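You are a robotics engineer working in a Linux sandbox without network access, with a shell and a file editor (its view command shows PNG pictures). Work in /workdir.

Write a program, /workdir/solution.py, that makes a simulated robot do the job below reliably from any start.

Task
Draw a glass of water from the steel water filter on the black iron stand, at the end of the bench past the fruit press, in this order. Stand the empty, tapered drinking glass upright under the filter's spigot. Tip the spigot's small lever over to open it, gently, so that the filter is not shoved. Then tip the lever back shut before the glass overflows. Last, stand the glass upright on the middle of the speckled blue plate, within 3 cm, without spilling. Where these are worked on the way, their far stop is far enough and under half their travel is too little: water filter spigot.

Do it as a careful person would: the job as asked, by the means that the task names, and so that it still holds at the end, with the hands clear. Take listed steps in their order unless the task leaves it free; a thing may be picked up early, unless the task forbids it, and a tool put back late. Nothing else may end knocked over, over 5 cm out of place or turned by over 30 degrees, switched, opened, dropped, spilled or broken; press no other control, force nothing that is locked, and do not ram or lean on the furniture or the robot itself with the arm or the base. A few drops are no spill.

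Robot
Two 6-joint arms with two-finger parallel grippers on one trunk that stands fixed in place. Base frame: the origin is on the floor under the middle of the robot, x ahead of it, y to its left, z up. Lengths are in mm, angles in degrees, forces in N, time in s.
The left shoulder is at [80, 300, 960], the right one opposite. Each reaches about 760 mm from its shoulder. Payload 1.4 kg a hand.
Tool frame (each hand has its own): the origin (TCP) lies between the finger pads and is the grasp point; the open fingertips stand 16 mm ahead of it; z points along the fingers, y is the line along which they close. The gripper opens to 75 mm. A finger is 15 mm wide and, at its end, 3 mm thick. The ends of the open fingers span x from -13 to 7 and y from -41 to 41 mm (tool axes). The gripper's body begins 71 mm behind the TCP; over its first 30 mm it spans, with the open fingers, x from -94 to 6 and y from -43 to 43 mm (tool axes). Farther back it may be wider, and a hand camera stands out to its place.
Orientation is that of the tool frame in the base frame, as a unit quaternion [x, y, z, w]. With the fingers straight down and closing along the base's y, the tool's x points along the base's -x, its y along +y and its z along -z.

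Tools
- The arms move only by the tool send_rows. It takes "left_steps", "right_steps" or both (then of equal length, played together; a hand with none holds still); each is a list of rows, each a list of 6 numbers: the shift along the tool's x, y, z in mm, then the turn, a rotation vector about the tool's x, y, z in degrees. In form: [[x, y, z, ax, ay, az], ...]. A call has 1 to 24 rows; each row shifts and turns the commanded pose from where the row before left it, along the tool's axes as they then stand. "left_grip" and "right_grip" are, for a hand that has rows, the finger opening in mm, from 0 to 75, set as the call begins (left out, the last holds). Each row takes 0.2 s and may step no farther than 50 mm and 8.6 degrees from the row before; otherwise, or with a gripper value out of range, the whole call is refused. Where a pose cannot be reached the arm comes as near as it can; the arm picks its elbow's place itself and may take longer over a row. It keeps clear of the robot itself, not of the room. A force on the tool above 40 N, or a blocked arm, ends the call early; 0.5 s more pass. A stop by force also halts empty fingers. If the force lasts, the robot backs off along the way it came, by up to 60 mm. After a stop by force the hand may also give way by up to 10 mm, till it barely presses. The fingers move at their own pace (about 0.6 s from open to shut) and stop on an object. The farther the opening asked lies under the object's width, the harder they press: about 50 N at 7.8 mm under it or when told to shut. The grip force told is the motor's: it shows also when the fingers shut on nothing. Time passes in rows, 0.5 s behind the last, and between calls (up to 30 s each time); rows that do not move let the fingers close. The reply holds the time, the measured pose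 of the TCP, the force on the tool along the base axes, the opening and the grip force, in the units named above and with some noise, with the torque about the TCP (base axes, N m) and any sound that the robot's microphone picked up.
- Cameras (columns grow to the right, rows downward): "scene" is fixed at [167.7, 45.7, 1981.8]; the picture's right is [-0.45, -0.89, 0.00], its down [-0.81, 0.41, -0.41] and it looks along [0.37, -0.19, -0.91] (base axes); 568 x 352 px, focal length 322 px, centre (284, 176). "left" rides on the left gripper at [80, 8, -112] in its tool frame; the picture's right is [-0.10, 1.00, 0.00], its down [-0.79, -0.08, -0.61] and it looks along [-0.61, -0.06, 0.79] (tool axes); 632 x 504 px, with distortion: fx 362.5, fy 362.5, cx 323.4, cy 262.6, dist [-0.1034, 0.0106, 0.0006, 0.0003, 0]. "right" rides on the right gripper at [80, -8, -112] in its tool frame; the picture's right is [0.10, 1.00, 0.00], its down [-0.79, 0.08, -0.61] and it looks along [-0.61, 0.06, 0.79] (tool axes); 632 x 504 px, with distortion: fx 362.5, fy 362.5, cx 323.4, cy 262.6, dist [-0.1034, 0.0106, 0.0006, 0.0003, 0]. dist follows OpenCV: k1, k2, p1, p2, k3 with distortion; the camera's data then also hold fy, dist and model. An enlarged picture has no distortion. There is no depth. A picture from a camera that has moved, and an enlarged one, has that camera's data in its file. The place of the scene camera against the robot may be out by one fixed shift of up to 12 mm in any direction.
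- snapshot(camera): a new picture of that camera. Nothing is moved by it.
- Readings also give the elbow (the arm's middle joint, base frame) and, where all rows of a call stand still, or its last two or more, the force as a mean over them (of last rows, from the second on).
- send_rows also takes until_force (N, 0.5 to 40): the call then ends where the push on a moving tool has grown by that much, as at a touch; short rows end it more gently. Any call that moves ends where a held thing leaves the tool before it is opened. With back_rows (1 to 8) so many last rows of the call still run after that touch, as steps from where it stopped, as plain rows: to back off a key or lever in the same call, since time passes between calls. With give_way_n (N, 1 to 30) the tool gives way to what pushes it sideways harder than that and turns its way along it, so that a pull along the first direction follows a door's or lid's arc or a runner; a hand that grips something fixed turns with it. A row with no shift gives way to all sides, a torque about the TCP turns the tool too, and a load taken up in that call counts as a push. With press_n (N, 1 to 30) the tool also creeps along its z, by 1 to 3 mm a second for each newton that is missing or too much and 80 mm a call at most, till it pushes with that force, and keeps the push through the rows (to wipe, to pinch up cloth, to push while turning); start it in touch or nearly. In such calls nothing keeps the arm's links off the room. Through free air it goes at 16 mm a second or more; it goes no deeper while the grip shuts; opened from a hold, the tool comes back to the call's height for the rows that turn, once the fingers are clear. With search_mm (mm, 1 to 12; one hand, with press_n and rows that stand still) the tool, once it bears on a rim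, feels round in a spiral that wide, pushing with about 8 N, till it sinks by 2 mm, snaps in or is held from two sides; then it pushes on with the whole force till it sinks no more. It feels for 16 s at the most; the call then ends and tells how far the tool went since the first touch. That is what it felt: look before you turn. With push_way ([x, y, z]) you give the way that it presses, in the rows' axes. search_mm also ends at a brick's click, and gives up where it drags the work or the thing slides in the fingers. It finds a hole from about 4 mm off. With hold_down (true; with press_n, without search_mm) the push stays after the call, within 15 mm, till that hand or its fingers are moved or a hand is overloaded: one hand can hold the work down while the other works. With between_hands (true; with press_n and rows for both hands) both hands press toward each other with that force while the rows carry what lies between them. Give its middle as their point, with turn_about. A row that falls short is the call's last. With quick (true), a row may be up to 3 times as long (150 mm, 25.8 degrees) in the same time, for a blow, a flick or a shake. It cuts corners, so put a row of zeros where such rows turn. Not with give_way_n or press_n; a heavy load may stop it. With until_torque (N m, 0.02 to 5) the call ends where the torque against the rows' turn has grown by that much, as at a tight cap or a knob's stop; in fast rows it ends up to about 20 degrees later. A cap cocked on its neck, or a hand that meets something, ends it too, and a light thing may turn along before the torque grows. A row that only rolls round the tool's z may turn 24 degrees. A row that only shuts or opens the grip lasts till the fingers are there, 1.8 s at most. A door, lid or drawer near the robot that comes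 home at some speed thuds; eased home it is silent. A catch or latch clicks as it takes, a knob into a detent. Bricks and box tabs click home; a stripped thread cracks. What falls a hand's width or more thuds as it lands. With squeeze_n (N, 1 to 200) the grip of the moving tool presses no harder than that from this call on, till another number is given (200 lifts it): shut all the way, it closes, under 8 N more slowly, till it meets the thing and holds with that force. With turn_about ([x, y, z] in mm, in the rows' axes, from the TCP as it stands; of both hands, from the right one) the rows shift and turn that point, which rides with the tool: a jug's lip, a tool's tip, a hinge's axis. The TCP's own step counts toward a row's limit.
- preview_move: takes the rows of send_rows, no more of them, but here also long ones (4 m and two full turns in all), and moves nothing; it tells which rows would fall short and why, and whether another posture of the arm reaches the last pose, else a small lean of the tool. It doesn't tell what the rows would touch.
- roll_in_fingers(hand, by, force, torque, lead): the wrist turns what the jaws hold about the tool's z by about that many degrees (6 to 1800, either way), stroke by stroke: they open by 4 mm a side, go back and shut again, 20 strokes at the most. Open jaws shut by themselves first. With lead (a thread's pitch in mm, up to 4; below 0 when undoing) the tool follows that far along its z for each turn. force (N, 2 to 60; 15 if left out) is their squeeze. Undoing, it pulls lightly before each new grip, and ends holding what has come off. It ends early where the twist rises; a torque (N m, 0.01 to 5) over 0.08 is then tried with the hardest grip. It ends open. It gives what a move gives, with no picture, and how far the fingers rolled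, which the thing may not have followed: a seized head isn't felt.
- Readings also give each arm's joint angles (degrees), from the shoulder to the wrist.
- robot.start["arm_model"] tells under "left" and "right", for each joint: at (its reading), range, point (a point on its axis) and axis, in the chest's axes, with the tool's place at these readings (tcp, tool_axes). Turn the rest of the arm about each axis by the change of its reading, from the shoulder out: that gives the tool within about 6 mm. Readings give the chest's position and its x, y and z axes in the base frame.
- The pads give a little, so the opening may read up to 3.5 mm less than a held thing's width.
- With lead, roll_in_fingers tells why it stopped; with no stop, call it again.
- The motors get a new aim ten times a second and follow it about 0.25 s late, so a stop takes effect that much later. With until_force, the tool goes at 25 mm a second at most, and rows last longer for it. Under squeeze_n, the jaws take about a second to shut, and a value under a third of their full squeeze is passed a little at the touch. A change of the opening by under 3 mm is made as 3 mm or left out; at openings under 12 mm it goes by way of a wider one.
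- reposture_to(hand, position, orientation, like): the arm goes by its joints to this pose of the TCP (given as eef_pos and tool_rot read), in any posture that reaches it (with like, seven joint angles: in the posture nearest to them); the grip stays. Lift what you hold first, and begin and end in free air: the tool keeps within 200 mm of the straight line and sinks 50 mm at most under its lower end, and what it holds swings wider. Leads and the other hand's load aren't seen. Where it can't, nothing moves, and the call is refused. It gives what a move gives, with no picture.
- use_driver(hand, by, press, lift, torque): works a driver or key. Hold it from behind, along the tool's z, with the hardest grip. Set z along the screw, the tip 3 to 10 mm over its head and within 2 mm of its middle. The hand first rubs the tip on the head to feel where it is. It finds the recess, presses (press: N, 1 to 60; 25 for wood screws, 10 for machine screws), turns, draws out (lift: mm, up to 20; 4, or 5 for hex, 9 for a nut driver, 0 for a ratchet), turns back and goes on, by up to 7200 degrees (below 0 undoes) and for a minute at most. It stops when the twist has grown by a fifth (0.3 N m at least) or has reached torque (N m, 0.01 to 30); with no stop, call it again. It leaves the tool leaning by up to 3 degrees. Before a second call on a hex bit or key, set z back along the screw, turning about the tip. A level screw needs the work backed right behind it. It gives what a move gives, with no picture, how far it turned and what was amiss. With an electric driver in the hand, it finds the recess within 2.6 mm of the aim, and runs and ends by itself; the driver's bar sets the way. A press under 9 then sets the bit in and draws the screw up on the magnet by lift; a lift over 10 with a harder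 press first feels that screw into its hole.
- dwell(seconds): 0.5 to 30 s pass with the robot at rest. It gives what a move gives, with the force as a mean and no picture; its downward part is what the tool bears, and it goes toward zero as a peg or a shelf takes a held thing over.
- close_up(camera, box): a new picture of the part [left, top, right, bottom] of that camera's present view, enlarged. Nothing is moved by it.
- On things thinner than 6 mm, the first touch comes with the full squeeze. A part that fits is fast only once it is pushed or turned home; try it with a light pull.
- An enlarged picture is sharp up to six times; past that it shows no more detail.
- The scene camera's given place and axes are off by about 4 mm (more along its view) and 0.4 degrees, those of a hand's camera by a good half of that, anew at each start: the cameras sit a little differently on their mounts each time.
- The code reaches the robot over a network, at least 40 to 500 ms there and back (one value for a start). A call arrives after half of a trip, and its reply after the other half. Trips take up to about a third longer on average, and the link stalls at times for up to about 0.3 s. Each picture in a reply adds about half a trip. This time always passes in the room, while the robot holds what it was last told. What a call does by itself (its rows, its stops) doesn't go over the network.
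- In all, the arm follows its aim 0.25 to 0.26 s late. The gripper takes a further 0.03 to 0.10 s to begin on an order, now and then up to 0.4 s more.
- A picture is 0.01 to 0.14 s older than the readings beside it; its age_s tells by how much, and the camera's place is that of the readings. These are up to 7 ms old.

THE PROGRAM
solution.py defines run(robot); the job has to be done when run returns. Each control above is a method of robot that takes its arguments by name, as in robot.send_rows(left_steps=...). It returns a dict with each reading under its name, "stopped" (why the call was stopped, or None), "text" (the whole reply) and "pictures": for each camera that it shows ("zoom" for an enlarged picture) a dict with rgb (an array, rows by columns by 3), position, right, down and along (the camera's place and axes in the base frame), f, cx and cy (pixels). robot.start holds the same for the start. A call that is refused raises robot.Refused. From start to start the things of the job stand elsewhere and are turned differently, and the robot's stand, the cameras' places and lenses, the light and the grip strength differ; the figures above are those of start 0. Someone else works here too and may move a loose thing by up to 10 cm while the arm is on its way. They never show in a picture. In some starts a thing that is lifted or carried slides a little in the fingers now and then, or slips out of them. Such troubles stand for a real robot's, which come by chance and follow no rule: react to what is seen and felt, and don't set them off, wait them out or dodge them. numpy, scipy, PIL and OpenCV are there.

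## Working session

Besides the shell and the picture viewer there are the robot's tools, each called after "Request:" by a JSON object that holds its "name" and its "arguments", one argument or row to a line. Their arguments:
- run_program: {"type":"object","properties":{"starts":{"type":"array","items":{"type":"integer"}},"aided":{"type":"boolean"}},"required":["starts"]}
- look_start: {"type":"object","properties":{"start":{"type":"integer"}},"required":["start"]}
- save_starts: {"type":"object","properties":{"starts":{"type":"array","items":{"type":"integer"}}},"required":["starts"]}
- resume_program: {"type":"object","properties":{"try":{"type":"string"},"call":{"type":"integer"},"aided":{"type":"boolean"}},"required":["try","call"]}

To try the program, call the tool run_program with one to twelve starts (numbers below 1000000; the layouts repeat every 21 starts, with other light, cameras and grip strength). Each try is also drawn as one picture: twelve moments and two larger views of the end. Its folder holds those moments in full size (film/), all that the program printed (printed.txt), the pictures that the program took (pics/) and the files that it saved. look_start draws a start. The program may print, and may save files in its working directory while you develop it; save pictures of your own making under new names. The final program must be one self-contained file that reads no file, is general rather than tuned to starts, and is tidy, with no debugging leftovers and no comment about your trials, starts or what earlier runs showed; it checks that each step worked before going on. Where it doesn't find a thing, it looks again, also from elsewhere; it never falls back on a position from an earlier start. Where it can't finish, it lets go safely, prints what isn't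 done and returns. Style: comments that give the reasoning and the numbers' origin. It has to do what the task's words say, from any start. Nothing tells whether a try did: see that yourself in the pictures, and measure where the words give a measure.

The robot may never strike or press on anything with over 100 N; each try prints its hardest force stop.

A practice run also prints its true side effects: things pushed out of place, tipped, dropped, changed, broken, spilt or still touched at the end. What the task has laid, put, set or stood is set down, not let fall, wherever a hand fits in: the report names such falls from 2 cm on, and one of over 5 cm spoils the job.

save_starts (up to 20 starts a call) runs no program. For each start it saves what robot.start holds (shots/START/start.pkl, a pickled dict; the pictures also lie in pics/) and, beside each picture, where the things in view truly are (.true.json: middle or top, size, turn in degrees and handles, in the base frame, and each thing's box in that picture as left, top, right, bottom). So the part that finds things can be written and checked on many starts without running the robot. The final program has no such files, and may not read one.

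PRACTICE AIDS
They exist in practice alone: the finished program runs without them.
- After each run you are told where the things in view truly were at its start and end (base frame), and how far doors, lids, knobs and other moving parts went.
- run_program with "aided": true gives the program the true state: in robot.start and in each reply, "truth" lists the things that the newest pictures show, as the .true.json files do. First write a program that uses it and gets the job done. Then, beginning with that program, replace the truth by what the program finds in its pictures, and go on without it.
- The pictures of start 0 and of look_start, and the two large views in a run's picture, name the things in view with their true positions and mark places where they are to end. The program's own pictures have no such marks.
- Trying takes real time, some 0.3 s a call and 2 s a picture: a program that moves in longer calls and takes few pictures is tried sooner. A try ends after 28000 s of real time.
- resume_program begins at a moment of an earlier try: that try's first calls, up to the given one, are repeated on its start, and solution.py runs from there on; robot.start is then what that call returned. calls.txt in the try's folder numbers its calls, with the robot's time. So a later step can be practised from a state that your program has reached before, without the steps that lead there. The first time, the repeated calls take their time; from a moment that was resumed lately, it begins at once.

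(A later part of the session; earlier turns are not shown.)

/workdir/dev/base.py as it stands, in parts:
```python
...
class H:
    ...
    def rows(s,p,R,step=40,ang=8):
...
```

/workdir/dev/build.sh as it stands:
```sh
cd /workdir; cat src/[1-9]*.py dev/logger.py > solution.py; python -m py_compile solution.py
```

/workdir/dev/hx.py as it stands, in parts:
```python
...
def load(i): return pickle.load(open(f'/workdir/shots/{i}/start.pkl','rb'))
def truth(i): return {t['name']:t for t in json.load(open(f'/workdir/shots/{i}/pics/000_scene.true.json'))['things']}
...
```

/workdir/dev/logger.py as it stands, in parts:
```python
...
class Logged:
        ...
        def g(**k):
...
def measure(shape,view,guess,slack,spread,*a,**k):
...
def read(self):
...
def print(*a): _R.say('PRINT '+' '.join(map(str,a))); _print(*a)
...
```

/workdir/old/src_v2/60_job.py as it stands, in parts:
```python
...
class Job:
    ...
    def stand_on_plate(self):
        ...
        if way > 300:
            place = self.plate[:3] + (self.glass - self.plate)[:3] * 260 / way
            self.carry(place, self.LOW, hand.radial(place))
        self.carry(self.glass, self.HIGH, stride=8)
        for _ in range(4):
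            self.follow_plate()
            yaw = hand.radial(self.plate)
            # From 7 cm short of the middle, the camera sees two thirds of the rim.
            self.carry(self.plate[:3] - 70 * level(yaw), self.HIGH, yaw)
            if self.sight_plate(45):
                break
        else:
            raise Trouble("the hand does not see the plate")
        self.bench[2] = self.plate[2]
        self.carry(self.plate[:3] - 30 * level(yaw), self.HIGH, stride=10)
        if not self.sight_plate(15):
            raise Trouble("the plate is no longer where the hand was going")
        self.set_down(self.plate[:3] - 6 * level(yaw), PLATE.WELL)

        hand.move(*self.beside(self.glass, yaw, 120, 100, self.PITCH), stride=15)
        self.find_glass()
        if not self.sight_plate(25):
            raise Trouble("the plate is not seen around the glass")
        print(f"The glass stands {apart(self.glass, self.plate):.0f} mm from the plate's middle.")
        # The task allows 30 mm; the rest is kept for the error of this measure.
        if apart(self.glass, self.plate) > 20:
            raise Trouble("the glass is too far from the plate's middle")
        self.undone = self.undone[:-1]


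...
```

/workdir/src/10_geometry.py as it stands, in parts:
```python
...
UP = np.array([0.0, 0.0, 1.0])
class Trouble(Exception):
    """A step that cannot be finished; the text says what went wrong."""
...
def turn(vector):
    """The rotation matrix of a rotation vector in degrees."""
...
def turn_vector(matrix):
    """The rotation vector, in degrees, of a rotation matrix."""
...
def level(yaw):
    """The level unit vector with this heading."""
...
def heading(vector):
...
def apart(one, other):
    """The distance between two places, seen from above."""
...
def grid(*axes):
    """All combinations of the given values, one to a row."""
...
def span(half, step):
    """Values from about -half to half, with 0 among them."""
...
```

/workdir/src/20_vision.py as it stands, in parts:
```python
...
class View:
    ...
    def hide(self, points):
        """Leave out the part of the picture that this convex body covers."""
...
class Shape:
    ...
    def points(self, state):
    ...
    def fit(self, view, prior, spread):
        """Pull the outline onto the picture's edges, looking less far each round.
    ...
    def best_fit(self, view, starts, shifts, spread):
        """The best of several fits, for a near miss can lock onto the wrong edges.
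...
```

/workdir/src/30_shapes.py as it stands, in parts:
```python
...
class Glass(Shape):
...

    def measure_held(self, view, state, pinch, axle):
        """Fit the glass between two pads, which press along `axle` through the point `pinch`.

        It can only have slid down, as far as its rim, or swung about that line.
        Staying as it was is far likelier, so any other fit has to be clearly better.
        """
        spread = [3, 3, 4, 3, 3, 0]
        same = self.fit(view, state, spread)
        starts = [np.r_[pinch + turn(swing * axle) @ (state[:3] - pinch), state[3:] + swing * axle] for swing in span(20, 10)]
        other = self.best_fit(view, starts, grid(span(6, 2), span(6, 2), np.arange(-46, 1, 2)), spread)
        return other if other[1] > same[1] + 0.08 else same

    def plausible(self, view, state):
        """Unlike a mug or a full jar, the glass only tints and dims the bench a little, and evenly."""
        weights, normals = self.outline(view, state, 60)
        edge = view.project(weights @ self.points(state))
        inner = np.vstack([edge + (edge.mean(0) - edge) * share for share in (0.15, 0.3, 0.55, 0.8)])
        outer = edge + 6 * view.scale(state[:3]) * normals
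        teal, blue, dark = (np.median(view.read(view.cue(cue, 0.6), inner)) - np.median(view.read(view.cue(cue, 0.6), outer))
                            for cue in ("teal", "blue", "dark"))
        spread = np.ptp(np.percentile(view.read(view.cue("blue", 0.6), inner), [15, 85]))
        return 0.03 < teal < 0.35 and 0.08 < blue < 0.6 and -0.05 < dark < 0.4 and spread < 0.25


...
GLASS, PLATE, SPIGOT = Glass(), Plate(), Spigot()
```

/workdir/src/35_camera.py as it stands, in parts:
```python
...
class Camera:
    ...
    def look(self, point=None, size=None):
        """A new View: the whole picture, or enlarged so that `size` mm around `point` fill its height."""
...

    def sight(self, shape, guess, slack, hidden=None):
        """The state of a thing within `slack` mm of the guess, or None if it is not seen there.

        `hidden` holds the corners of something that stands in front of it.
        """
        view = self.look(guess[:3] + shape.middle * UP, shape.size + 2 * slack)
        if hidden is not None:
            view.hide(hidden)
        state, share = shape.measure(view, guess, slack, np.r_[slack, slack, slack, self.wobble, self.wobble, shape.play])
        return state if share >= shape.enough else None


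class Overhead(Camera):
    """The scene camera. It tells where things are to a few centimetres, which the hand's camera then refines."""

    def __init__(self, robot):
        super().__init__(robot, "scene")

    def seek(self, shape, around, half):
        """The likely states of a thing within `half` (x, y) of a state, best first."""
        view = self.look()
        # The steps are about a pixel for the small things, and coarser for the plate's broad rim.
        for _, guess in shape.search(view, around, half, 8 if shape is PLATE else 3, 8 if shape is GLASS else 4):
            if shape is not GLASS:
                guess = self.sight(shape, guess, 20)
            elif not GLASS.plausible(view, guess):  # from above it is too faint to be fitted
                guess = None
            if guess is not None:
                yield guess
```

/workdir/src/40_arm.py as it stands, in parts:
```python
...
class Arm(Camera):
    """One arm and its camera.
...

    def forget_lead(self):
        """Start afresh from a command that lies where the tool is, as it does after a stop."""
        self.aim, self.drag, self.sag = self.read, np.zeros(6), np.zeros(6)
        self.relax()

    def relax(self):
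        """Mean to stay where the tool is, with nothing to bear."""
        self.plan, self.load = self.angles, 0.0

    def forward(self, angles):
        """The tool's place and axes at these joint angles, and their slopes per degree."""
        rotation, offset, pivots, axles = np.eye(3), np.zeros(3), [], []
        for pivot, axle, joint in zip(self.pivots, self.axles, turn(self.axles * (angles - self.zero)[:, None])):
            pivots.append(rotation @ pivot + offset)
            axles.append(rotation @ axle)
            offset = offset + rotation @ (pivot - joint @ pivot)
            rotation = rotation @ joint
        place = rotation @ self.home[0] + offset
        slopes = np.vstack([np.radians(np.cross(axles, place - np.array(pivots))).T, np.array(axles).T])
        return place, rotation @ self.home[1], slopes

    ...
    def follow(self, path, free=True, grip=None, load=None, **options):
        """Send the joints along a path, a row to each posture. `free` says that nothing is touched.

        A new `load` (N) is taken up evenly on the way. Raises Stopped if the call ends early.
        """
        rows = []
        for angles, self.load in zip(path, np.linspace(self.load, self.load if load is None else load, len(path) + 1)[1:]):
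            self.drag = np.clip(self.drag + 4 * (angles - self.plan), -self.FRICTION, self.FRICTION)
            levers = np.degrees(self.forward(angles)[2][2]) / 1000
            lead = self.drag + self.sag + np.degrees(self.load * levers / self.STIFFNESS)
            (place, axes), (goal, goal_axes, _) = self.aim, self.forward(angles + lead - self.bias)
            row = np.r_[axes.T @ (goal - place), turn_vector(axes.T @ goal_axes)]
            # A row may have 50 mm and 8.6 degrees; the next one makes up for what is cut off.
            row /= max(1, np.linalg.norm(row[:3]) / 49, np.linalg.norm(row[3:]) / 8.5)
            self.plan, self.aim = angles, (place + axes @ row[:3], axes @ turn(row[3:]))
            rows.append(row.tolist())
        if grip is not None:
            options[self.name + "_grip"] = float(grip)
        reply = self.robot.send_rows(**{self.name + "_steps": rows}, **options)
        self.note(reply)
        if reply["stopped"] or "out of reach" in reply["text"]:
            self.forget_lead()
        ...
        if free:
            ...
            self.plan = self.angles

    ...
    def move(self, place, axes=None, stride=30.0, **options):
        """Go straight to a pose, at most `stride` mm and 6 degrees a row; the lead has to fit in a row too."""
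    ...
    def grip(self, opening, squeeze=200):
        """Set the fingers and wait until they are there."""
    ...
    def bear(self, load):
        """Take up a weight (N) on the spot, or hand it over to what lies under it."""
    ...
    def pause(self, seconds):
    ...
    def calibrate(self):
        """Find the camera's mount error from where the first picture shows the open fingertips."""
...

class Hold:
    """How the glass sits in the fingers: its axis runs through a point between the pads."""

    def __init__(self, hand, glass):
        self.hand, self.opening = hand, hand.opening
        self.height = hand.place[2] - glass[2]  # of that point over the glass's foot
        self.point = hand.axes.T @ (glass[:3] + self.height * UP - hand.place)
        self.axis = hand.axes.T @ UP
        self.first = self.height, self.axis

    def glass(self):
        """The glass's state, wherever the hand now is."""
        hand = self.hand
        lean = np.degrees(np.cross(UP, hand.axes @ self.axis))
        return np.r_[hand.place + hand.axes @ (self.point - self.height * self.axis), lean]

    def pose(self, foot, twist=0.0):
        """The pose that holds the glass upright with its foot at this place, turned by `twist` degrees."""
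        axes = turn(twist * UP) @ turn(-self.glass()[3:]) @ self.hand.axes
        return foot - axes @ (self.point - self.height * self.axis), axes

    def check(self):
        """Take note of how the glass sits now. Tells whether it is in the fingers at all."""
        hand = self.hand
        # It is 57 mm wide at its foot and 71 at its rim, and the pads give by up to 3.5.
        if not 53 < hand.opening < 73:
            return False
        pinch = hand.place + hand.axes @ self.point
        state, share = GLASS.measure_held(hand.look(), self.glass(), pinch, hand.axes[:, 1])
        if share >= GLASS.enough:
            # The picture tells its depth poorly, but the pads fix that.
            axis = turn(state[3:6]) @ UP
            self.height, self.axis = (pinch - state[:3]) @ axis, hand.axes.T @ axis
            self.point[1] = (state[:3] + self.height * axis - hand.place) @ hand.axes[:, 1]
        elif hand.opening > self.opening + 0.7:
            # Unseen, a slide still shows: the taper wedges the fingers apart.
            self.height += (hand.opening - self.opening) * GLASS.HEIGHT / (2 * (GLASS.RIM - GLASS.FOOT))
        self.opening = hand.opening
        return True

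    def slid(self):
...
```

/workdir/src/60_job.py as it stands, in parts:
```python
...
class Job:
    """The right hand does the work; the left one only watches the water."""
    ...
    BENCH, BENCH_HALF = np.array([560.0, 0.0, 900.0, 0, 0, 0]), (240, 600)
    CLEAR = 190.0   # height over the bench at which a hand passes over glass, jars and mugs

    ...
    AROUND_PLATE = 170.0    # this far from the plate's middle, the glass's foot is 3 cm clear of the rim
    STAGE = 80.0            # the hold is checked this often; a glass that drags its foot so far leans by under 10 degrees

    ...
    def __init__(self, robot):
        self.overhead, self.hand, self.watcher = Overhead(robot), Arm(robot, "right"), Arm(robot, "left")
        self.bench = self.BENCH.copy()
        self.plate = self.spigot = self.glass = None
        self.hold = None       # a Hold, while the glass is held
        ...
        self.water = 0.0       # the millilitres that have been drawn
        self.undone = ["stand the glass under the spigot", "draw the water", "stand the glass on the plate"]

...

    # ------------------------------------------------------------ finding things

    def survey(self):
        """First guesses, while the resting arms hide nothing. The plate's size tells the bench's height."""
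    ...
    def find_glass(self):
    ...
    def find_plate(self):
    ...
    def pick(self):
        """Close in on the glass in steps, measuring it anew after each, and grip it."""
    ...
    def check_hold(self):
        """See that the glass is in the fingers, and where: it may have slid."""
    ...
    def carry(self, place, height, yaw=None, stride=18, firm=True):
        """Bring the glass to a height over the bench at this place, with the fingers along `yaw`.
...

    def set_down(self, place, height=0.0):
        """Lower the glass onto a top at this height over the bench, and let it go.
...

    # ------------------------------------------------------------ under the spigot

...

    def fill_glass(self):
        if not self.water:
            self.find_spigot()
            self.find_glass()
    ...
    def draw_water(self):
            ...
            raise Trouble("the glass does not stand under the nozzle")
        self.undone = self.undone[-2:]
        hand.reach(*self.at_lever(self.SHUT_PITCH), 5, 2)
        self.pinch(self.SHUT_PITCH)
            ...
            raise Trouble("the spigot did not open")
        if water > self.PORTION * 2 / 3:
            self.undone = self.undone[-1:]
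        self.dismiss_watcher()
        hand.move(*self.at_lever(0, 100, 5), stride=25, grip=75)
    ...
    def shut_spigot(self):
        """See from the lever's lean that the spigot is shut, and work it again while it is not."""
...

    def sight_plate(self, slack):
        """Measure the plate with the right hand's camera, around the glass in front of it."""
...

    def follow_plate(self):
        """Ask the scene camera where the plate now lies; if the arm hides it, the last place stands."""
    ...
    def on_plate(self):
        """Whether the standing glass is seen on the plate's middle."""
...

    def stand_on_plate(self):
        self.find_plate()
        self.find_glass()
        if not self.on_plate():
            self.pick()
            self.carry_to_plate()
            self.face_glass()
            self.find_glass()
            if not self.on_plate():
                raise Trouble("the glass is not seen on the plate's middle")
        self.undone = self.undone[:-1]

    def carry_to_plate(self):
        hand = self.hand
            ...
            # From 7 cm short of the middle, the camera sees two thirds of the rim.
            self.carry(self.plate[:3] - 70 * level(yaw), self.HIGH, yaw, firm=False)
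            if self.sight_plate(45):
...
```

```bash
cd /workdir/dev; cat > t1.py <<'E'
from hx import *
for i in range(21):
    T=truth(i); p=np.array(T['dinner plate']['centre']); c=T.get('coffee mill crank'); g=T['drinking glass']['centre']; s=T.get('spot under the filter spigot',{}).get('top')
    st=load(i); sh=np.array(st['arm_model']['right']['point'][0])+st['chest position']
    yaw=heading(p-sh); h=np.array(c['handles'][0]) if c else None
    d=[]
    if c:
        for short in (0,6,14,30):
            q=p-short*level(yaw); d.append(round(np.hypot(max(h[0]-35-q[0],0),max(abs(q[1]-h[1])-8,0))-35.5))
    others={n:t['centre'][:2] for n,t in T.items() if n in('mug','coffee bean jar')}
    print(i,'plate',p[:2],'yaw',round(yaw),'glass',g[:2],'spot',s and s[:2],'crank',h,d,others)
E
python t1.py
```

```text
0 plate [520.  86.] yaw 40 glass [553.0, -144.0] spot [685.0, -450.0] crank [ 652.  150. 1044.] [77, 82, 90, 106] {'coffee bean jar': [500.0, 341.0], 'mug': [610.0, 460.0]}
1 plate [501.  -8.] yaw 34 glass [536.0, -243.0] spot [685.0, -450.0] crank None [] {'mug': [471.0, 360.0], 'coffee bean jar': [500.0, 170.0]}
2 plate [493. 119.] yaw 44 glass [532.0, -91.0] spot [685.0, -450.0] crank [ 652.  150. 1044.] [91, 96, 103, 117] {'coffee bean jar': [500.0, 350.0], 'mug': [610.0, 469.0]}
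3 plate [513. -56.] yaw 28 glass [449.0, -472.0] spot [685.0, -500.0] crank None [] {'mug': [610.0, 266.0], 'coffee bean jar': [500.0, 147.0]}
4 plate [594. 163.] yaw 41 glass [586.0, -147.0] spot [685.0, -450.0] crank [ 652.  150. 1044.] [-12, -8, -2, 10] {'coffee bean jar': [500.0, 384.0], 'mug': [610.0, 503.0]}
5 plate [608.  39.] yaw 32 glass [559.0, -404.0] spot [685.0, -450.0] crank [ 652.  150. 1044.] [68, 72, 77, 88] {'coffee bean jar': [529.0, 230.0], 'mug': [500.0, 420.0]}
6 plate [563.  47.] yaw 35 glass [518.0, -180.0] spot [685.0, -450.0] crank [ 652.  150. 1044.] [74, 79, 87, 101] {'coffee bean jar': [500.0, 308.0], 'mug': [610.0, 427.0]}
7 plate [528. -37.] yaw 29 glass [522.0, -313.0] spot [685.0, -450.0] crank [ 652.  150. 1044.] [164, 169, 176, 190] {'mug': [610.0, 311.0], 'coffee bean jar': [500.0, 192.0]}
8 plate [567.  79.] yaw 37 glass [470.0, -281.0] spot [685.0, -450.0] crank [ 652.  150. 1044.] [45, 51, 59, 74] {'coffee bean jar': [500.0, 309.0], 'mug': [610.0, 428.0]}
9 plate [568. 173.] yaw 43 glass [607.0, -76.0] spot [685.0, -450.0] crank [ 652.  150. 1044.] [16, 19, 24, 35] {'coffee bean jar': [500.0, 384.0], 'mug': [610.0, 503.0]}
10 plate [566. 214.] yaw 45 glass [474.0, -187.0] spot [685.0, -450.0] crank [ 652.  150. 1044.] [40, 40, 41, 44] {'coffee bean jar': [500.0, 412.0], 'mug': [610.0, 531.0]}
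11 plate [509. -24.] yaw 32 glass [537.0, -266.0] spot [685.0, -450.0] crank [ 652.  150. 1044.] [163, 168, 175, 190] {'mug': [471.0, 381.0], 'coffee bean jar': [500.0, 191.0]}
12 plate [528. 141.] yaw 43 glass [601.0, -103.0] spot [685.0, -450.0] crank [ 652.  150. 1044.] [54, 58, 64, 77] {'coffee bean jar': [500.0, 376.0], 'mug': [610.0, 495.0]}
13 plate [516. -48.] yaw 29 glass [485.0, -352.0] spot [685.0, -450.0] crank [ 652.  150. 1044.] [180, 185, 192, 205] {'coffee bean jar': [500.0, 271.0], 'mug': [610.0, 390.0]}
14 plate [560.  92.] yaw 38 glass [542.0, -98.0] spot [685.0, -450.0] crank [ 652.  150. 1044.] [40, 46, 54, 70] {'coffee bean jar': [500.0, 346.0], 'mug': [610.0, 465.0]}
15 plate [499.   5.] yaw 35 glass [488.0, -257.0] spot [685.0, -450.0] crank [ 652.  150. 1044.] [145, 151, 159, 174] {'mug': [610.0, 309.0], 'coffee bean jar': [500.0, 190.0]}
16 plate [541.   7.] yaw 33 glass [613.0, -290.0] spot [685.0, -450.0] crank [ 652.  150. 1044.] [119, 125, 132, 146] {'coffee bean jar': [500.0, 310.0], 'mug': [610.0, 429.0]}
17 plate [516.  56.] yaw 38 glass [345.0, -260.0] spot [585.0, -450.0] crank [ 552.  150. 1044.] [51, 54, 60, 72] {'coffee bean jar': [400.0, 390.0], 'mug': [371.0, 580.0]}
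18 plate [597.  34.] yaw 32 glass [473.0, -395.0] spot [685.0, -450.0] crank [ 652.  150. 1044.] [74, 78, 84, 96] {'coffee bean jar': [500.0, 285.0], 'mug': [610.0, 404.0]}
19 plate [499. -32.] yaw 31 glass [541.0, -426.0] spot [685.0, -450.0] crank [ 652.  150. 1044.] [175, 180, 188, 202] {'mug': [610.0, 277.0], 'coffee bean jar': [500.0, 158.0]}
20 plate [505. -21.] yaw 32 glass [488.0, -261.0] spot [685.0, -450.0] crank [ 652.  150. 1044.] [162, 168, 175, 190] {'mug': [610.0, 296.0], 'coffee bean jar': [500.0, 177.0]}
```

```bash
cd /workdir; grep -H "stands" runs/*/printed.txt; tail -8 runs/021_start2/fits.txt | cut -c1-200;  tail -8 runs/020_start17/fits.txt | cut -c1-200; tail -8 runs/020_start2/fits.txt | cut -c1-200
```

```text
runs/018_start5/printed.txt:The glass stands 3 mm from the plate's middle.
runs/019_start4/printed.txt:The glass stands 3 mm from the plate's middle.
runs/020_start17/printed.txt:The glass stands 2 mm from the plate's middle.
runs/020_start2/printed.txt:The glass stands 3 mm from the plate's middle.
runs/021_start0/printed.txt:The glass stands 13 mm from the plate's middle.
runs/021_start2/printed.txt:The glass stands 13 mm from the plate's middle.
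runs/021_start4/printed.txt:The glass stands 19 mm from the plate's middle.
[217] 368.9 carry_to_plate>set_down>bear r [475 113 999] w 64.4 g 486 110 915 0 
[218] 370.5 set_down>let_go>grip r [ 475  113 1000] w 74.5 g 486 110 915 0 
[219] 373.5 carry_to_plate>set_down>let_go r [425  60 998] w 74.5 g 486 110 915 0 
[220] 375.3 stand_on_plate>face_glass r [ 397   38 1030] w 74.5 g 486 110 915 0 
  [221] right Glass [465  96 901] [-1.5  2.6  0. ] q 0.74 err [-21 -14 -14]
  [222] right Plate [483 112 908] [0.2 0.3 0. ] q 0.58 err [-10  -7  -2]
PRINT The glass stands 13 mm from the plate's middle.
peak 139 MB cpu 48 s
[114] 149.0 stand_on_plate>set_down r [524  55 978] w 67.3 g 519 60 915 1 
[115] 150.0 set_down>let_go>grip r [529  60 988] w 74.9 g 519 60 915 0 
[116] 152.4 stand_on_plate>set_down>let_go r [ 484   26 1028] w 74.9 g 519 60 915 0 
[117] 154.7 stand_on_plate r [ 434  -16 1010] w 74.9 g 519 60 915 0 
  [118] right Glass [527  57 911] [0.3 1.  0. ] q 0.80 err [ 8 -3 -4]
  [119] right Plate [531  54 904] [-0.  -0.4  0. ] q 0.85 err [15 -2 -6]
PRINT The glass stands 2 mm from the plate's middle.
peak 139 MB cpu 23 s
[110] 193.6 stand_on_plate>set_down r [ 478  115 1005] w 65.2 g 491 116 913 5 
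[111] 194.9 set_down>let_go>grip r [ 483  119 1019] w 75.0 g 494 117 915 0 
[112] 197.8 stand_on_plate>set_down>let_go r [ 443   76 1064] w 75.0 g 494 117 915 0 
[113] 200.2 stand_on_plate r [ 403   42 1037] w 75.0 g 494 117 915 0 
  [114] right Glass [484 109 918] [0.7 0.7 0. ] q 0.81 err [-10  -8   3]
  [115] right Plate [486 109 909] [0.2 0.1 0. ] q 0.82 err [ -7 -10  -1]
PRINT The glass stands 3 mm from the plate's middle.
peak 136 MB cpu 22 s
```

```bash
cd /workdir; sed -n 1,72p runs/021_start0/fits.txt | cut -c1-250; grep -c click runs/02*/fits.txt
```

```text
  [2] scene Plate [519  78 901] [-0.2 -0.4  0. ] q 1.00 err [-1 -8 -9]
  [4] scene Spigot [ 704 -472 1086] [  0.1  -0.   -0.2 -25.3] q 0.90 err [  9 -22 -20]
[6] 6.5 find_spigot>lift_hand>rise r [ 304 -301 1082] w 74.9 g 553 -144 910 0 
[7] 10.4 fill_glass>find_spigot>swing r [ 594 -444 1110] w 74.9 g 553 -144 910 0 
  [8] right Spigot [ 707 -455 1104] [  3.9  -0.1  -1.5 -19.3] q 0.94 err [12 -5 -2]
  [9] right Spigot [ 705 -463 1108] [ -0.   -0.   -1.7 -20.3] q 0.95 err [ 10 -13   2]
[10] 15.9 find_glass>overlook>swing r [ 445 -180 1055] w 74.9 g 553 -144 910 0 
  [12] right Glass [ 559 -155  910] [-0.6  0.   0. ] q 0.89 err [  6 -11   0]
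[13] 19.6 stand_under_spigot>pick>reach r [ 493 -166  977] w 74.9 g 553 -144 910 0 
  [14] right Glass [ 561 -148  911] [ 0.9 -0.7  0. ] q 0.88 err [ 8 -4  1]
[15] 22.4 stand_under_spigot>pick>reach r [ 524 -154  972] w 74.9 g 553 -144 910 0 
  [16] right Glass [ 559 -151  907] [ 0.1 -0.1  0. ] q 0.86 err [ 6 -7 -3]
[17] 25.0 stand_under_spigot>pick>reach r [ 553 -146  973] w 74.9 g 553 -144 910 0 
  [18] right Glass [ 557 -149  907] [0.8 0.8 0. ] q 0.85 err [ 4 -5 -3]
[19] 27.5 stand_under_spigot>pick>grip r [ 553 -146  973] w 65.9 g 553 -145 909 2 
  [20] held d [-1 -1  1  1  0] q 0.86 err [ 6 -7  1]
[21] 30.1 stand_under_spigot>carry>bear r [ 554 -145  974] w 65.9 g 553 -145 909 2 
[22] 31.6 stand_under_spigot>carry>reach r [ 554 -145  986] w 65.9 g 553 -145 922 1 
  [23] held d [ 0  2  0  1 -1] q 0.86 err [ 7 -6  1]
[24] 34.5 stand_under_spigot>carry>reach r [ 554 -214  990] w 65.9 g 553 -213 926 1 
  [25] held d [-3 -1  0  0  1] q 0.92 err [  3 -10   1]
[26] 37.3 stand_under_spigot>carry>reach r [ 555 -282  991] w 65.9 g 554 -281 927 1 
  [27] held d [-1  0  0  0  0] q 0.95 err [ 4 -9  1]
[28] 40.2 stand_under_spigot>carry>reach r [ 558 -351  993] w 65.9 g 556 -350 930 1 
  [29] held d [-2 -1  0  0  0] q 0.96 err [  4 -10   0]
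[30] 43.1 stand_under_spigot>carry>reach r [ 562 -421  992] w 65.9 g 560 -420 927 2 
  [31] held d [-2  1  0  0  0] q 0.89 err [ 3 -9  1]
[32] 45.0 stand_under_spigot>carry>reach r [ 562 -420  992] w 65.9 g 560 -420 927 2 
  [33] held d [-2  0  0  0  0] q 0.90 err [ 3 -8  1]
[34] 48.3 stand_under_spigot>carry>reach r [ 628 -436  991] w 65.1 g 625 -437 927 1 
  [35] held d [-2  0  0  0  0] q 0.92 err [ 2 -9  1]
[36] 51.6 stand_under_spigot>carry>reach r [ 692 -455  993] w 65.1 g 690 -454 928 1 
  [37] held d [-2  1  0  0  0] q 0.96 err [  2 -10   2]
[38] 53.7 set_down>carry>reach r [ 693 -452  983] w 65.1 g 690 -454 919 1 
  [39] held d [-2  0  0  0  0] q 0.97 err [ 3 -8  2]
[40] 56.0 fill_glass>stand_under_spigot>set_down r [ 693 -454  974] w 65.1 g 691 -454 910 1 
[41] 57.7 stand_under_spigot>set_down>bear r [ 694 -454  974] w 65.1 g 692 -455 910 2 
[42] 58.6 set_down>let_go>grip r [ 694 -454  973] w 74.9 g 693 -454 910 0 
[43] 61.3 stand_under_spigot>set_down>let_go r [ 622 -436  964] w 74.9 g 693 -454 910 0 
[44] 63.0 fill_glass>draw_water>face_glass r [ 587 -426 1004] w 74.9 g 693 -454 910 0 
[45] 66.1 draw_water>post_watcher>rise l [ 306  298 1102] w 74.9 g 693 -454 910 0 
[46] 70.2 draw_water>post_watcher>swing l [ 415   22 1102] w 74.9 g 693 -454 910 0 
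[47] 71.5 fill_glass>draw_water>post_watcher l [ 412   21 1045] w 74.9 g 693 -454 910 0 
  [48] left Glass [ 712 -498  952] [-2.8  1.2  0. ] q 0.89 err [ 19 -44  42]
  [49] left Glass [ 686 -452  951] [-3.   1.4  0. ] q 0.79 err [-7  2 41]
  [50] right Glass [ 693 -467  909] [-1.3  0.4  0. ] q 0.98 err [  0 -13  -1]
[51] 76.7 fill_glass>draw_water r [ 599 -454 1130] w 33.5 g 693 -454 910 0 
[52] 79.0 draw_water>sight_lever>reach r [ 642 -454 1124] w 33.5 g 693 -454 910 0 
  [53] right Spigot [ 704 -455 1108] [  0.9   0.2  -1.5 -25.4] q 0.88 err [ 9 -5  2]
[54] 81.5 draw_water>sight_lever>reach r [ 668 -449 1122] w 33.5 g 693 -454 910 0 lever -0.0 695 -450 
  [55] right Spigot [ 703 -454 1109] [  0.2  -0.2  -1.3 -26.3] q 1.00 err [ 8 -4  3]
[56] 84.7 fill_glass>draw_water>reach r [ 694 -447 1120] w 33.5 g 693 -454 910 0 
[57] 85.9 draw_water>pinch>grip r [ 695 -448 1119] w 11.3 g 693 -454 910 0 
  [58] left Glass [ 686 -451  951] [-2.9  1.2  0. ] q 0.89 err [-7  3 41]
[60] 89.3 fill_glass>draw_water>tip r [ 703 -447 1120] w 11.3 g 693 -454 910 0 
[61] 90.4 draw_water>tip>grip r [ 702 -447 1121] w 26.5 g 693 -454 910 0 ['heard: click']
[62] 91.5 draw_water>pinch>grip r [ 702 -447 1121] w 11.7 g 693 -454 910 0 
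  [63] gauge 86
[64] 93.0 draw_water>let_run>pause r [ 702 -447 1121] w 11.7 g 693 -454 910 0 
  [65] gauge 122
[66] 94.5 draw_water>let_run>pause r [ 702 -447 1121] w 11.7 g 693 -454 910 0 
[67] 97.8 fill_glass>draw_water>tip r [ 693 -449 1119] w 11.7 g 693 -454 910 0 
[68] 98.9 draw_water>tip>grip r [ 693 -449 1119] w 25.7 g 693 -454 910 0 ['heard: click']
[69] 100.4 fill_glass>draw_water>shut_spigot r [ 657 -447 1114] w 33.9 g 693 -454 910 0 
[70] 101.5 shut_spigot>sight_lever>reach r [ 656 -448 1121] w 33.9 g 693 -454 910 0 
  [71] right Spigot [ 702 -458 1109] [ -0.2   0.2  -1.5 -25.9] q 0.92 err [ 7 -8  3]
  [72] gauge 213
PRINT The glass holds about 213 ml.
[73] 104.2 draw_water>dismiss_watcher>rise l [ 411   20 1101] w 74.9 g 693 -454 910 0 
[74] 108.3 draw_water>dismiss_watcher>swing l [ 304  297 1102] w 74.9 g 693 -454 910 0 
[75] 109.8 fill_glass>draw_water r [ 597 -449 1133] w 74.5 g 693 -454 910 0 
[76] 112.7 fill_glass>draw_water>face_glass r [ 584 -426 1004] w 74.5 g 693 -454 910 0 
runs/020_start17/fits.txt:2
runs/020_start2/fits.txt:2
runs/021_start0/fits.txt:2
runs/021_start2/fits.txt:2
runs/021_start4/fits.txt:2
```

```bash
cd /workdir; cp -r src old/src_v3; cat > /tmp/ed.py <<'E'
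import re
def sub(f,a,b):
    s=open(f).read(); assert s.count(a)==1,(f,a,s.count(a)); open(f,'w').write(s.replace(a,b))
def between(f,a,b,new):
    s=open(f).read(); i=s.index(a); j=s.index(b,i) if b else len(s); open(f,'w').write(s[:i]+new+s[j:])
E
cat > /tmp/e1.py <<'E'
exec(open('/tmp/ed.py').read())
f='src/30_shapes.py'
between(f,'    def measure_held','    def plausible','''    def measure_held(self, view, state, pinch, axle):
        """Fit the glass between two pads, which press along `axle` through the point `pinch`.

        It can have slid between them, at most down to its rim, and swung about that line.
        Staying as it was is far likelier, so any other fit has to be clearly better.
        """
        spread, outward = [3, 3, 4, 3, 3, 0], np.cross(axle, UP)
        same = self.fit(view, state, spread)
        starts = [np.r_[pinch + turn(swing * axle) @ (state[:3] - pinch) + depth * outward, state[3:] + swing * axle]
                  for swing, depth in grid(span(20, 10), span(10, 10))]
        other = self.best_fit(view, starts, grid(span(4, 2), np.arange(-46, 25, 2)) @ [axle, UP], spread)
        return other if other[1] > same[1] + 0.06 else same

''')
f='src/35_camera.py'
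between(f,'    def sight(self','\n\nclass Overhead','''    def sight(self, shape, guess, slack, hidden=None, enough=None):
        """The state of a thing within `slack` mm of the guess, or None if it is not seen there.

        `hidden` holds the corners of something that stands in front of it.
        """
        view = self.look(guess[:3] + shape.middle * UP, shape.size + 2 * slack)
        if hidden is not None:
            view.hide(hidden)
        state, share = shape.measure(view, guess, slack, np.r_[slack, slack, slack, self.wobble, self.wobble, shape.play])
        return state if share >= (enough or shape.enough) else None
''')
f='src/40_arm.py'
between(f,'    def forget_lead','    def forward','''    def forget_lead(self):
        """Start afresh from a command that lies where the tool is, as it does after a stop."""
        self.aim, self.drag = self.read, np.zeros(6)
        self.relax()

    def relax(self):
        """Mean to stay where the tool is, and neither to bear nor to push anything."""
        self.plan, self.load, self.sag = self.angles, 0.0, np.zeros(6)

''')
between(f,'        rows = []\n','        if reply["stopped"]','''        rows, last, (place, axes) = [], self.plan, self.aim
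        for angles, borne in zip(path, np.linspace(self.load, self.load if load is None else load, len(path) + 1)[1:]):
            self.drag = np.clip(self.drag + 4 * (angles - last), -self.FRICTION, self.FRICTION)
            levers = np.degrees(self.forward(angles)[2][2]) / 1000
            lead = self.drag + self.sag + np.degrees(borne * levers / self.STIFFNESS)
            goal, goal_axes, _ = self.forward(angles + lead - self.bias)
            row = np.r_[axes.T @ (goal - place), turn_vector(axes.T @ goal_axes)]
            # A row may have 50 mm and 8.6 degrees; the next one makes up for what is cut off.
            row /= max(1, np.linalg.norm(row[:3]) / 49, np.linalg.norm(row[3:]) / 8.5)
            last, place, axes = angles, place + axes @ row[:3], axes @ turn(row[3:])
            rows.append(row.tolist())
        if grip is not None:
            options[self.name + "_grip"] = float(grip)
        reply = self.robot.send_rows(**{self.name + "_steps": rows}, **options)
        self.plan, self.aim, self.load = last, (place, axes), borne
        self.note(reply)
''')
between(f,'class Hold:',None,'''class Hold:
    """How the glass sits in the fingers: its foot and its axis, in tool axes."""

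    # The camera's housing reaches about 2 cm under its lens, and has to clear the edge of the plate's rim.
    LENS_OVER_FOOT = 34.0

    def __init__(self, hand, glass):
        self.hand = hand
        self.note(glass)
        self.first_foot = self.foot

    def note(self, glass):
        hand = self.hand
        self.foot, self.axis = hand.axes.T @ (glass[:3] - hand.place), hand.axes.T @ turn(glass[3:6]) @ UP
        self.opening = hand.opening

    def glass(self):
        """The glass's state, wherever the hand now is."""
        hand = self.hand
        return np.r_[hand.place + hand.axes @ self.foot, np.degrees(np.cross(UP, hand.axes @ self.axis))]

    def pose(self, foot, twist=0.0):
        """The pose that holds the glass upright with its foot at this place, turned by `twist` degrees.

        A glass that has ridden up or swung is left leaning a little, if the camera would come too low.
        """
        axes = turn(twist * UP) @ turn(-self.glass()[3:]) @ self.hand.axes
        while (axes @ (self.hand.camera["position"] - self.foot))[2] < self.LENS_OVER_FOOT:
            axes = turn(0.5 * axes[:, 1]) @ axes
        return foot - axes @ self.foot, axes

    def check(self):
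        """Take note of how the glass sits now. Tells whether it is in the fingers at all."""
        hand, glass = self.hand, self.glass()
        # It is 57 mm wide at its foot and 71 at its rim, and the pads give by up to 3.5.
        if not 53 < hand.opening < 73:
            return False
        state, share = GLASS.measure_held(hand.look(), glass, hand.place, hand.axes[:, 1])
        if share >= GLASS.enough:
            self.note(state)
        elif abs(hand.opening - self.opening) > 1:
            # Unseen, a slide still shows: the fingers' opening follows the taper.
            glass[2] -= (hand.opening - self.opening) * GLASS.HEIGHT / (2 * (GLASS.RIM - GLASS.FOOT))
            self.note(glass)
        return True

    def slid(self):
        """Whether its foot has moved by 1 cm since it was gripped, which is more than the pads give."""
        return np.linalg.norm(self.foot - self.first_foot) > 10


''')
f='src/60_job.py'
sub(f,'''        self.overhead, self.hand, self.watcher = Overhead(robot), Arm(robot, "right"), Arm(robot, "left")
''','''        self.overhead, self.hand, self.watcher = Overhead(robot), Arm(robot, "right"), Arm(robot, "left")
        self.mishaps = Trouble, robot.Refused
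''')
between(f,'        self.undone = ["stand','    # ------------------------------------------------------------ finding','''        self.stood = False     # whether the glass has been seen standing under the spigot
        self.served = False    # whether it has been seen standing on the plate's middle

    def do(self):
        self.hand.calibrate()
        self.survey()
        if self.persist(self.fill_glass):
            self.persist(self.stand_on_plate)
        for step, done in (("stand the glass under the spigot", self.stood),
                           ("draw a glass of water", self.water > self.PORTION * 2 / 3),
                           ("shut the spigot", not self.running),
                           ("stand the glass on the plate", self.served)):
            if not done:
                print("Not done:", step)

    def persist(self, step):
        """Do a step; after a mishap, get clear and begin it again with a new look. Tells whether it got done."""
        for _ in range(self.TRIES):
            try:
                step()
                return True
            except self.mishaps as mishap:
                print("Trouble:", mishap)
                self.get_clear()
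        return False

    def get_clear(self):
        """Shut the spigot, put the glass down and draw both hands back, as far as each can be done."""
        for step in (self.shut_spigot, self.put_down, self.let_go, self.dismiss_watcher):
            try:
                step()
            except self.mishaps as mishap:
                print("Trouble in getting clear:", mishap)

''')
sub(f,'''    CLEAR = 190.0 ''','''    TRIES = 7       # of a step; each slide of the glass costs one
    CLEAR = 190.0 ''')
between(f,'    def set_down(self','    # ------------------------------------------------------------ under the spigot','''    def lower(self, place, height=0.0):
        """Lower the glass onto a top at this height over the bench.

        Friction swamps the force readings, but the soft joints tell instead: once the arm stops
        bearing the weight, a glass that does not stand yet sinks on, by 15 mm or more.
        """
        hand, hold = self.hand, self.hold
        foot = np.r_[place[:2], self.bench[2] + height]
        for _ in range(4):
            hand.move(*hold.pose(foot), stride=4, free=False)
            hand.bear(0)
            self.glass = hold.glass()
            if self.glass[2] > foot[2] - 4:
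                break
            foot[2] = self.glass[2] - 2

    def set_down(self, place, height=0.0):
        """Bring the glass exactly over a place, stand it there and let it go."""
        self.carry(place, height + 8, stride=8, firm=False)
        self.lower(place, height)
        self.let_go()

    def put_down(self):
        """Stand a glass that is still held where it is; near the plate's rim, inside or outside of that."""
        if self.hold is None:
            return
        self.hand.pause(1)  # fingers that have lost it take a moment to shut
        self.check_hold()
        place, height = self.glass[:3], 0.0
        off = np.inf if self.plate is None else apart(place, self.plate)
        if off < PLATE.RADIUS + GLASS.FOOT + 20:
            inside = off < PLATE.RADIUS - GLASS.FOOT
            place = self.plate[:3] + (place - self.plate[:3]) * (min(off, self.SHORT) if inside else self.AROUND_PLATE) / off
            height = PLATE.WELL if inside else 0.0
            if apart(place, self.glass) > 15:
                self.carry(place, self.HIGH, firm=False)
        self.lower(place, height)

    def let_go(self):
        """Open the hand and draw it back, until the fingertips are 2 cm from a glass that was in it."""
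        hand, self.hold, self.facing = self.hand, None, False
        hand.relax()
        hand.grip(75)
        if hand.axes[2, 2] > -0.7:  # a steeper hand is above everything
            hand.move(hand.place - 75 * level(heading(hand.axes[:, 2])) + 6 * UP, stride=12)

''')
sub(f,'''    STAGE = 80.0            #''','''    SHORT = 8.0             # the glass stops this short of the plate's middle: things behind the plate may overhang it
    STAGE = 80.0            #''')
sub(f,'''    def fill_glass(self):
''','''    def fill_glass(self):
        self.shut_spigot()
''')
sub(f,'''        self.undone = self.undone[-2:]
''','''        self.stood = True
''')
sub(f,'''        if water > self.PORTION * 2 / 3:
            self.undone = self.undone[-1:]
''','')
between(f,'    def sight_plate','    def follow_plate','''    def sight_plate(self, slack, enough=None):
        """Measure the plate with the right hand's camera, around the glass in front of it."""
        state = self.hand.sight(PLATE, self.plate, slack, GLASS.points(self.glass), enough)
        if state is not None:
            self.plate = np.r_[state[:3], 0, 0, 0]
        return state is not None

''')
between(f,'    def stand_on_plate','    def carry_to_plate','''    def stand_on_plate(self):
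        self.find_plate()
        self.find_glass()
        if not self.on_plate():
            self.pick()
            self.carry_to_plate()
            self.find_glass()
            if not self.on_plate():
                raise Trouble("the glass is not seen on the plate's middle")
        self.served = True

''')
between(f,'            self.carry(self.plate[:3] - 70 * level(yaw)',None,'''            self.carry(self.plate[:3] - 70 * level(yaw), self.HIGH, yaw)
            if self.sight_plate(45):
                break
        else:
            raise Trouble("the hand does not see the plate")
        self.bench[2] = self.plate[2]
        # Once inside the rim the glass can go lower. Only the far quarter of the rim shows from here.
        self.carry(self.plate[:3] - 35 * level(yaw), self.HIGH - 10, stride=10, firm=False)
        if not self.sight_plate(15, enough=0.3):
            raise Trouble("the plate is no longer where the hand was going")
        self.set_down(self.plate[:3] - self.SHORT * level(yaw), PLATE.WELL)


def run(robot):
    Job(robot).do()
''')
E
python /tmp/e1.py && sh dev/build.sh && echo ok
```

```text
ok
```

```bash
cd /workdir; cat > /tmp/e2.py <<'E'
exec(open('/tmp/ed.py').read())
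sub('src/60_job.py','''np.inf if self.plate is None else apart(place, self.plate)
''','''np.inf if self.plate is None else max(apart(place, self.plate), 1.0)
''')
E
python /tmp/e2.py; sh dev/build.sh
```

```text
(no output)
```

Request:
{"name": "run_program", "arguments": {
  "starts": [4,8,10,11],
  "aided": true
}}

```text
start 4: the program ran to its end; ended at 256 s after 163 calls; force stops 0; side effects: none; picture: runs/022_start4/film.png
truly, at the start (base frame, mm): drinking glass middle [586.0, -147.0, 968.0], turned -126.0 degrees; spot under the filter spigot top [685.0, -450.0, 910.0], turned -90.0 degrees; dinner plate middle [594.0, 163.0, 921.0], turned -13.0 degrees; coffee bean jar middle [500.0, 384.0, 960.0], turned 90.0 degrees; mug middle [471.0, 574.0, 954.0], turned 180.0 degrees; mug middle [610.0, 503.0, 954.0], turned 90.0 degrees; fifth bench cabinet drawer middle [644.0, -230.0, 755.0], slid to 0.0 (shut 0.0, open 410.0); fourth bench cabinet top drawer middle [644.0, 510.0, 755.0], slid to 0.0 (shut 0.0, open 410.0); coffee mill crank middle [675.0, 150.0, 1073.0], turned to 0.0 degrees (shut 0.0, open 360.0)
truly, at the end (base frame, mm): drinking glass middle [591.0, 163.0, 973.0], turned -103.0 degrees; spot under the filter spigot top [685.0, -450.0, 910.0], turned -90.0 degrees; dinner plate middle [594.0, 163.0, 921.0], turned -13.0 degrees; coffee mill crank middle [675.0, 150.0, 1073.0], turned to 0.0 degrees (shut 0.0, open 360.0); coffee bean jar middle [500.0, 384.0, 960.0], turned 90.0 degrees; mug middle [471.0, 574.0, 954.0], turned 180.0 degrees; mug middle [610.0, 503.0, 954.0], turned 90.0 degrees; grain mill crank middle [687.0, 480.0, 1091.0], turned to 0.0 degrees (shut 0.0, open 360.0); fifth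 bench cabinet drawer middle [644.0, -230.0, 755.0], slid to 0.0 (shut 0.0, open 410.0); fruit press lever middle [801.0, -120.0, 1276.0], turned to 0.0 degrees (shut 0.0, open 75.0)
truly, parts that move: fifth bench cabinet drawer slides from 0 (shut) to 410 (open) mm: 0 at the start, 0 to 0 on the way, 0 at the end; fourth bench cabinet top drawer slides from 0 (shut) to 410 (open) mm: 0 at the start, 0 to 0 on the way, 0 at the end; coffee mill crank turns from 0 (shut) to 360 (open) degrees: 0 at the start, 0 to 0 on the way, 0 at the end; water filter spigot turns from 0 (shut) to 50 (open) degrees: -0 at the start, -0 to -0 on the way, 0 at the end; baseboard heater thermostat dial turns from 0 (shut) to 240 (open) degrees: 0 at the start, 0 to 0 on the way, 0 at the end; fruit press lever turns from 0 (shut) to 75 (open) degrees: 0 at the start, 0 to 0 on the way, 0 at the end; grain mill crank turns from 0 (shut) to 360 (open) degrees: 0 at the start, 0 to 0 on the way, 0 at the end
The glass holds about 198 ml.
Trouble: the glass has slid in the fingers
The glass stands 6 mm from the plate's middle.

start 8: the program ran to its end; ended at 182 s after 128 calls; force stops 0; side effects: none; picture: runs/022_start8/film.png
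truly, at the start (base frame, mm): drinking glass middle [470.0, -281.0, 968.0], turned 22.0 degrees; spot under the filter spigot top [685.0, -450.0, 910.0], turned -90.0 degrees; water filter spigot middle [690.0, -450.0, 1116.0], turned to -0.0 degrees (shut 0.0, open 50.0); dinner plate middle [567.0, 79.0, 921.0], turned -138.0 degrees; coffee bean jar middle [500.0, 309.0, 960.0], turned 90.0 degrees; mug middle [471.0, 499.0, 954.0], turned 180.0 degrees; mug middle [610.0, 428.0, 954.0], turned 90.0 degrees; fourth bench cabinet top drawer middle [644.0, 510.0, 755.0], slid to 0.0 (shut 0.0, open 410.0); coffee mill crank middle [675.0, 150.0, 1073.0], turned to 0.0 degrees (shut 0.0, open 360.0)
truly, at the end (base frame, mm): drinking glass middle [566.0, 82.0, 973.0], turned 75.0 degrees; spot under the filter spigot top [685.0, -450.0, 910.0], turned -90.0 degrees; water filter spigot middle [691.0, -450.0, 1116.0], turned to 0.0 degrees (shut 0.0, open 50.0); dinner plate middle [567.0, 79.0, 921.0], turned -138.0 degrees; coffee mill crank middle [675.0, 150.0, 1073.0], turned to 0.0 degrees (shut 0.0, open 360.0); coffee bean jar middle [500.0, 309.0, 960.0], turned 90.0 degrees; mug middle [471.0, 499.0, 954.0], turned 180.0 degrees; mug middle [610.0, 428.0, 954.0], turned 90.0 degrees; fruit press lever middle [801.0, -120.0, 1276.0], turned to 0.0 degrees (shut 0.0, open 75.0); dent corn jar middle [500.0, 639.0, 960.0], turned 90.0 degrees; fifth bench cabinet drawer middle [644.0, -230.0, 755.0], slid to 0.0 (shut 0.0, open 410.0)
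truly, parts that move: water filter spigot turns from 0 (shut) to 50 (open) degrees: -0 at the start, -0 to 50 on the way, 0 at the end; fourth bench cabinet top drawer slides from 0 (shut) to 410 (open) mm: 0 at the start, 0 to 0 on the way, 0 at the end; coffee mill crank turns from 0 (shut) to 360 (open) degrees: 0 at the start, 0 to 0 on the way, 0 at the end; fruit press lever turns from 0 (shut) to 75 (open) degrees: 0 at the start, 0 to 0 on the way, 0 at the end; fifth bench cabinet drawer slides from 0 (shut) to 410 (open) mm: 0 at the start, 0 to 0 on the way, 0 at the end; grain mill crank turns from 0 (shut) to 360 (open) degrees: 0 at the start, 0 to 0 on the way, 0 at the end
The glass holds about 216 ml.
The glass stands 5 mm from the plate's middle.

start 10: the program ran to its end; ended at 216 s after 138 calls; force stops 0; side effects: none; picture: runs/022_start10/film.png
truly, at the start (base frame, mm): drinking glass middle [474.0, -187.0, 968.0], turned -154.0 degrees; spot under the filter spigot top [685.0, -450.0, 910.0], turned -90.0 degrees; dinner plate middle [566.0, 214.0, 921.0], turned -75.0 degrees; coffee bean jar middle [500.0, 412.0, 960.0], turned 90.0 degrees; mug middle [471.0, 602.0, 954.0], turned 180.0 degrees; fifth bench cabinet drawer middle [644.0, -230.0, 755.0], slid to 0.0 (shut 0.0, open 410.0); mug middle [610.0, 531.0, 954.0], turned 90.0 degrees; fourth bench cabinet top drawer middle [644.0, 510.0, 755.0], slid to 0.0 (shut 0.0, open 410.0); coffee mill crank middle [675.0, 150.0, 1073.0], turned to 0.0 degrees (shut 0.0, open 360.0)
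truly, at the end (base frame, mm): drinking glass middle [536.0, 190.0, 973.0], turned -121.0 degrees; spot under the filter spigot top [685.0, -450.0, 910.0], turned -90.0 degrees; dinner plate middle [566.0, 214.0, 921.0], turned -75.0 degrees; coffee mill crank middle [675.0, 150.0, 1073.0], turned to 0.0 degrees (shut 0.0, open 360.0); coffee bean jar middle [500.0, 412.0, 960.0], turned 90.0 degrees; mug middle [471.0, 602.0, 954.0], turned 180.0 degrees; mug middle [610.0, 531.0, 954.0], turned 90.0 degrees; grain mill crank middle [687.0, 480.0, 1091.0], turned to 0.0 degrees (shut 0.0, open 360.0)
truly, parts that move: fifth bench cabinet drawer slides from 0 (shut) to 410 (open) mm: 0 at the start, 0 to 0 on the way, 0 at the end; fourth bench cabinet top drawer slides from 0 (shut) to 410 (open) mm: 0 at the start, 0 to 0 on the way, 0 at the end; coffee mill crank turns from 0 (shut) to 360 (open) degrees: 0 at the start, 0 to 0 on the way, 0 at the end; water filter spigot turns from 0 (shut) to 50 (open) degrees: -0 at the start, -0 to 0.3 on the way, 0 at the end; fruit press lever turns from 0 (shut) to 75 (open) degrees: 0 at the start, 0 to 0 on the way, 0 at the end; grain mill crank turns from 0 (shut) to 360 (open) degrees: 0 at the start, 0 to 0 on the way, 0 at the end
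The glass holds about 213 ml.
Trouble: a pose is out of reach
Trouble in getting clear: a pose is out of reach
The glass stands 19 mm from the plate's middle.

start 11: the program ran to its end; ended at 190 s after 125 calls; force stops 0; side effects: none; picture: runs/022_start11/film.png
truly, at the start (base frame, mm): drinking glass middle [537.0, -266.0, 968.0], turned 7.0 degrees; spot under the filter spigot top [685.0, -450.0, 910.0], turned -90.0 degrees; dinner plate middle [509.0, -24.0, 921.0], turned -88.0 degrees; mug middle [471.0, 381.0, 954.0], turned 180.0 degrees; coffee bean jar middle [500.0, 191.0, 960.0], turned 90.0 degrees; dent corn jar middle [500.0, 521.0, 960.0], turned 90.0 degrees; fifth bench cabinet drawer middle [644.0, -230.0, 755.0], slid to 0.0 (shut 0.0, open 410.0); fourth bench cabinet top drawer middle [644.0, 510.0, 755.0], slid to 0.0 (shut 0.0, open 410.0); coffee mill crank middle [675.0, 150.0, 1073.0], turned to 0.0 degrees (shut 0.0, open 360.0)
truly, at the end (base frame, mm): drinking glass middle [506.0, -28.0, 973.0], turned 33.0 degrees; spot under the filter spigot top [685.0, -450.0, 910.0], turned -90.0 degrees; dinner plate middle [509.0, -24.0, 921.0], turned -88.0 degrees; mug middle [471.0, 381.0, 954.0], turned 180.0 degrees; coffee bean jar middle [500.0, 191.0, 960.0], turned 90.0 degrees; dent corn jar middle [500.0, 521.0, 960.0], turned 90.0 degrees; mug middle [610.0, 310.0, 954.0], turned 90.0 degrees; coffee mill crank middle [675.0, 150.0, 1073.0], turned to 0.0 degrees (shut 0.0, open 360.0); fifth bench cabinet drawer middle [644.0, -230.0, 755.0], slid to 0.0 (shut 0.0, open 410.0); meat bowl middle [500.0, 641.0, 933.0], turned 90.0 degrees; fruit press lever middle [801.0, -120.0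, 1276.0], turned to 0.0 degrees (shut 0.0, open 75.0); venison cube middle [515.0, 655.0, 930.0], turned 90.0 degrees
truly, parts that move: fifth bench cabinet drawer slides from 0 (shut) to 410 (open) mm: 0 at the start, 0 to 0 on the way, 0 at the end; fourth bench cabinet top drawer slides from 0 (shut) to 410 (open) mm: 0 at the start, 0 to 0 on the way, 0 at the end; coffee mill crank turns from 0 (shut) to 360 (open) degrees: 0 at the start, 0 to 0 on the way, 0 at the end; water filter spigot turns from 0 (shut) to 50 (open) degrees: -0 at the start, -0 to -0 on the way, 0 at the end; baseboard heater thermostat dial turns from 0 (shut) to 240 (open) degrees: 0 at the start, 0 to 0 on the way, 0 at the end; fruit press lever turns from 0 (shut) to 75 (open) degrees: 0 at the start, 0 to 0 on the way, 0 at the end; grain mill crank turns from 0 (shut) to 360 (open) degrees: 0 at the start, 0 to 0 on the way, 0 at the end
The glass holds about 226 ml.
The glass stands 8 mm from the plate's middle.
```

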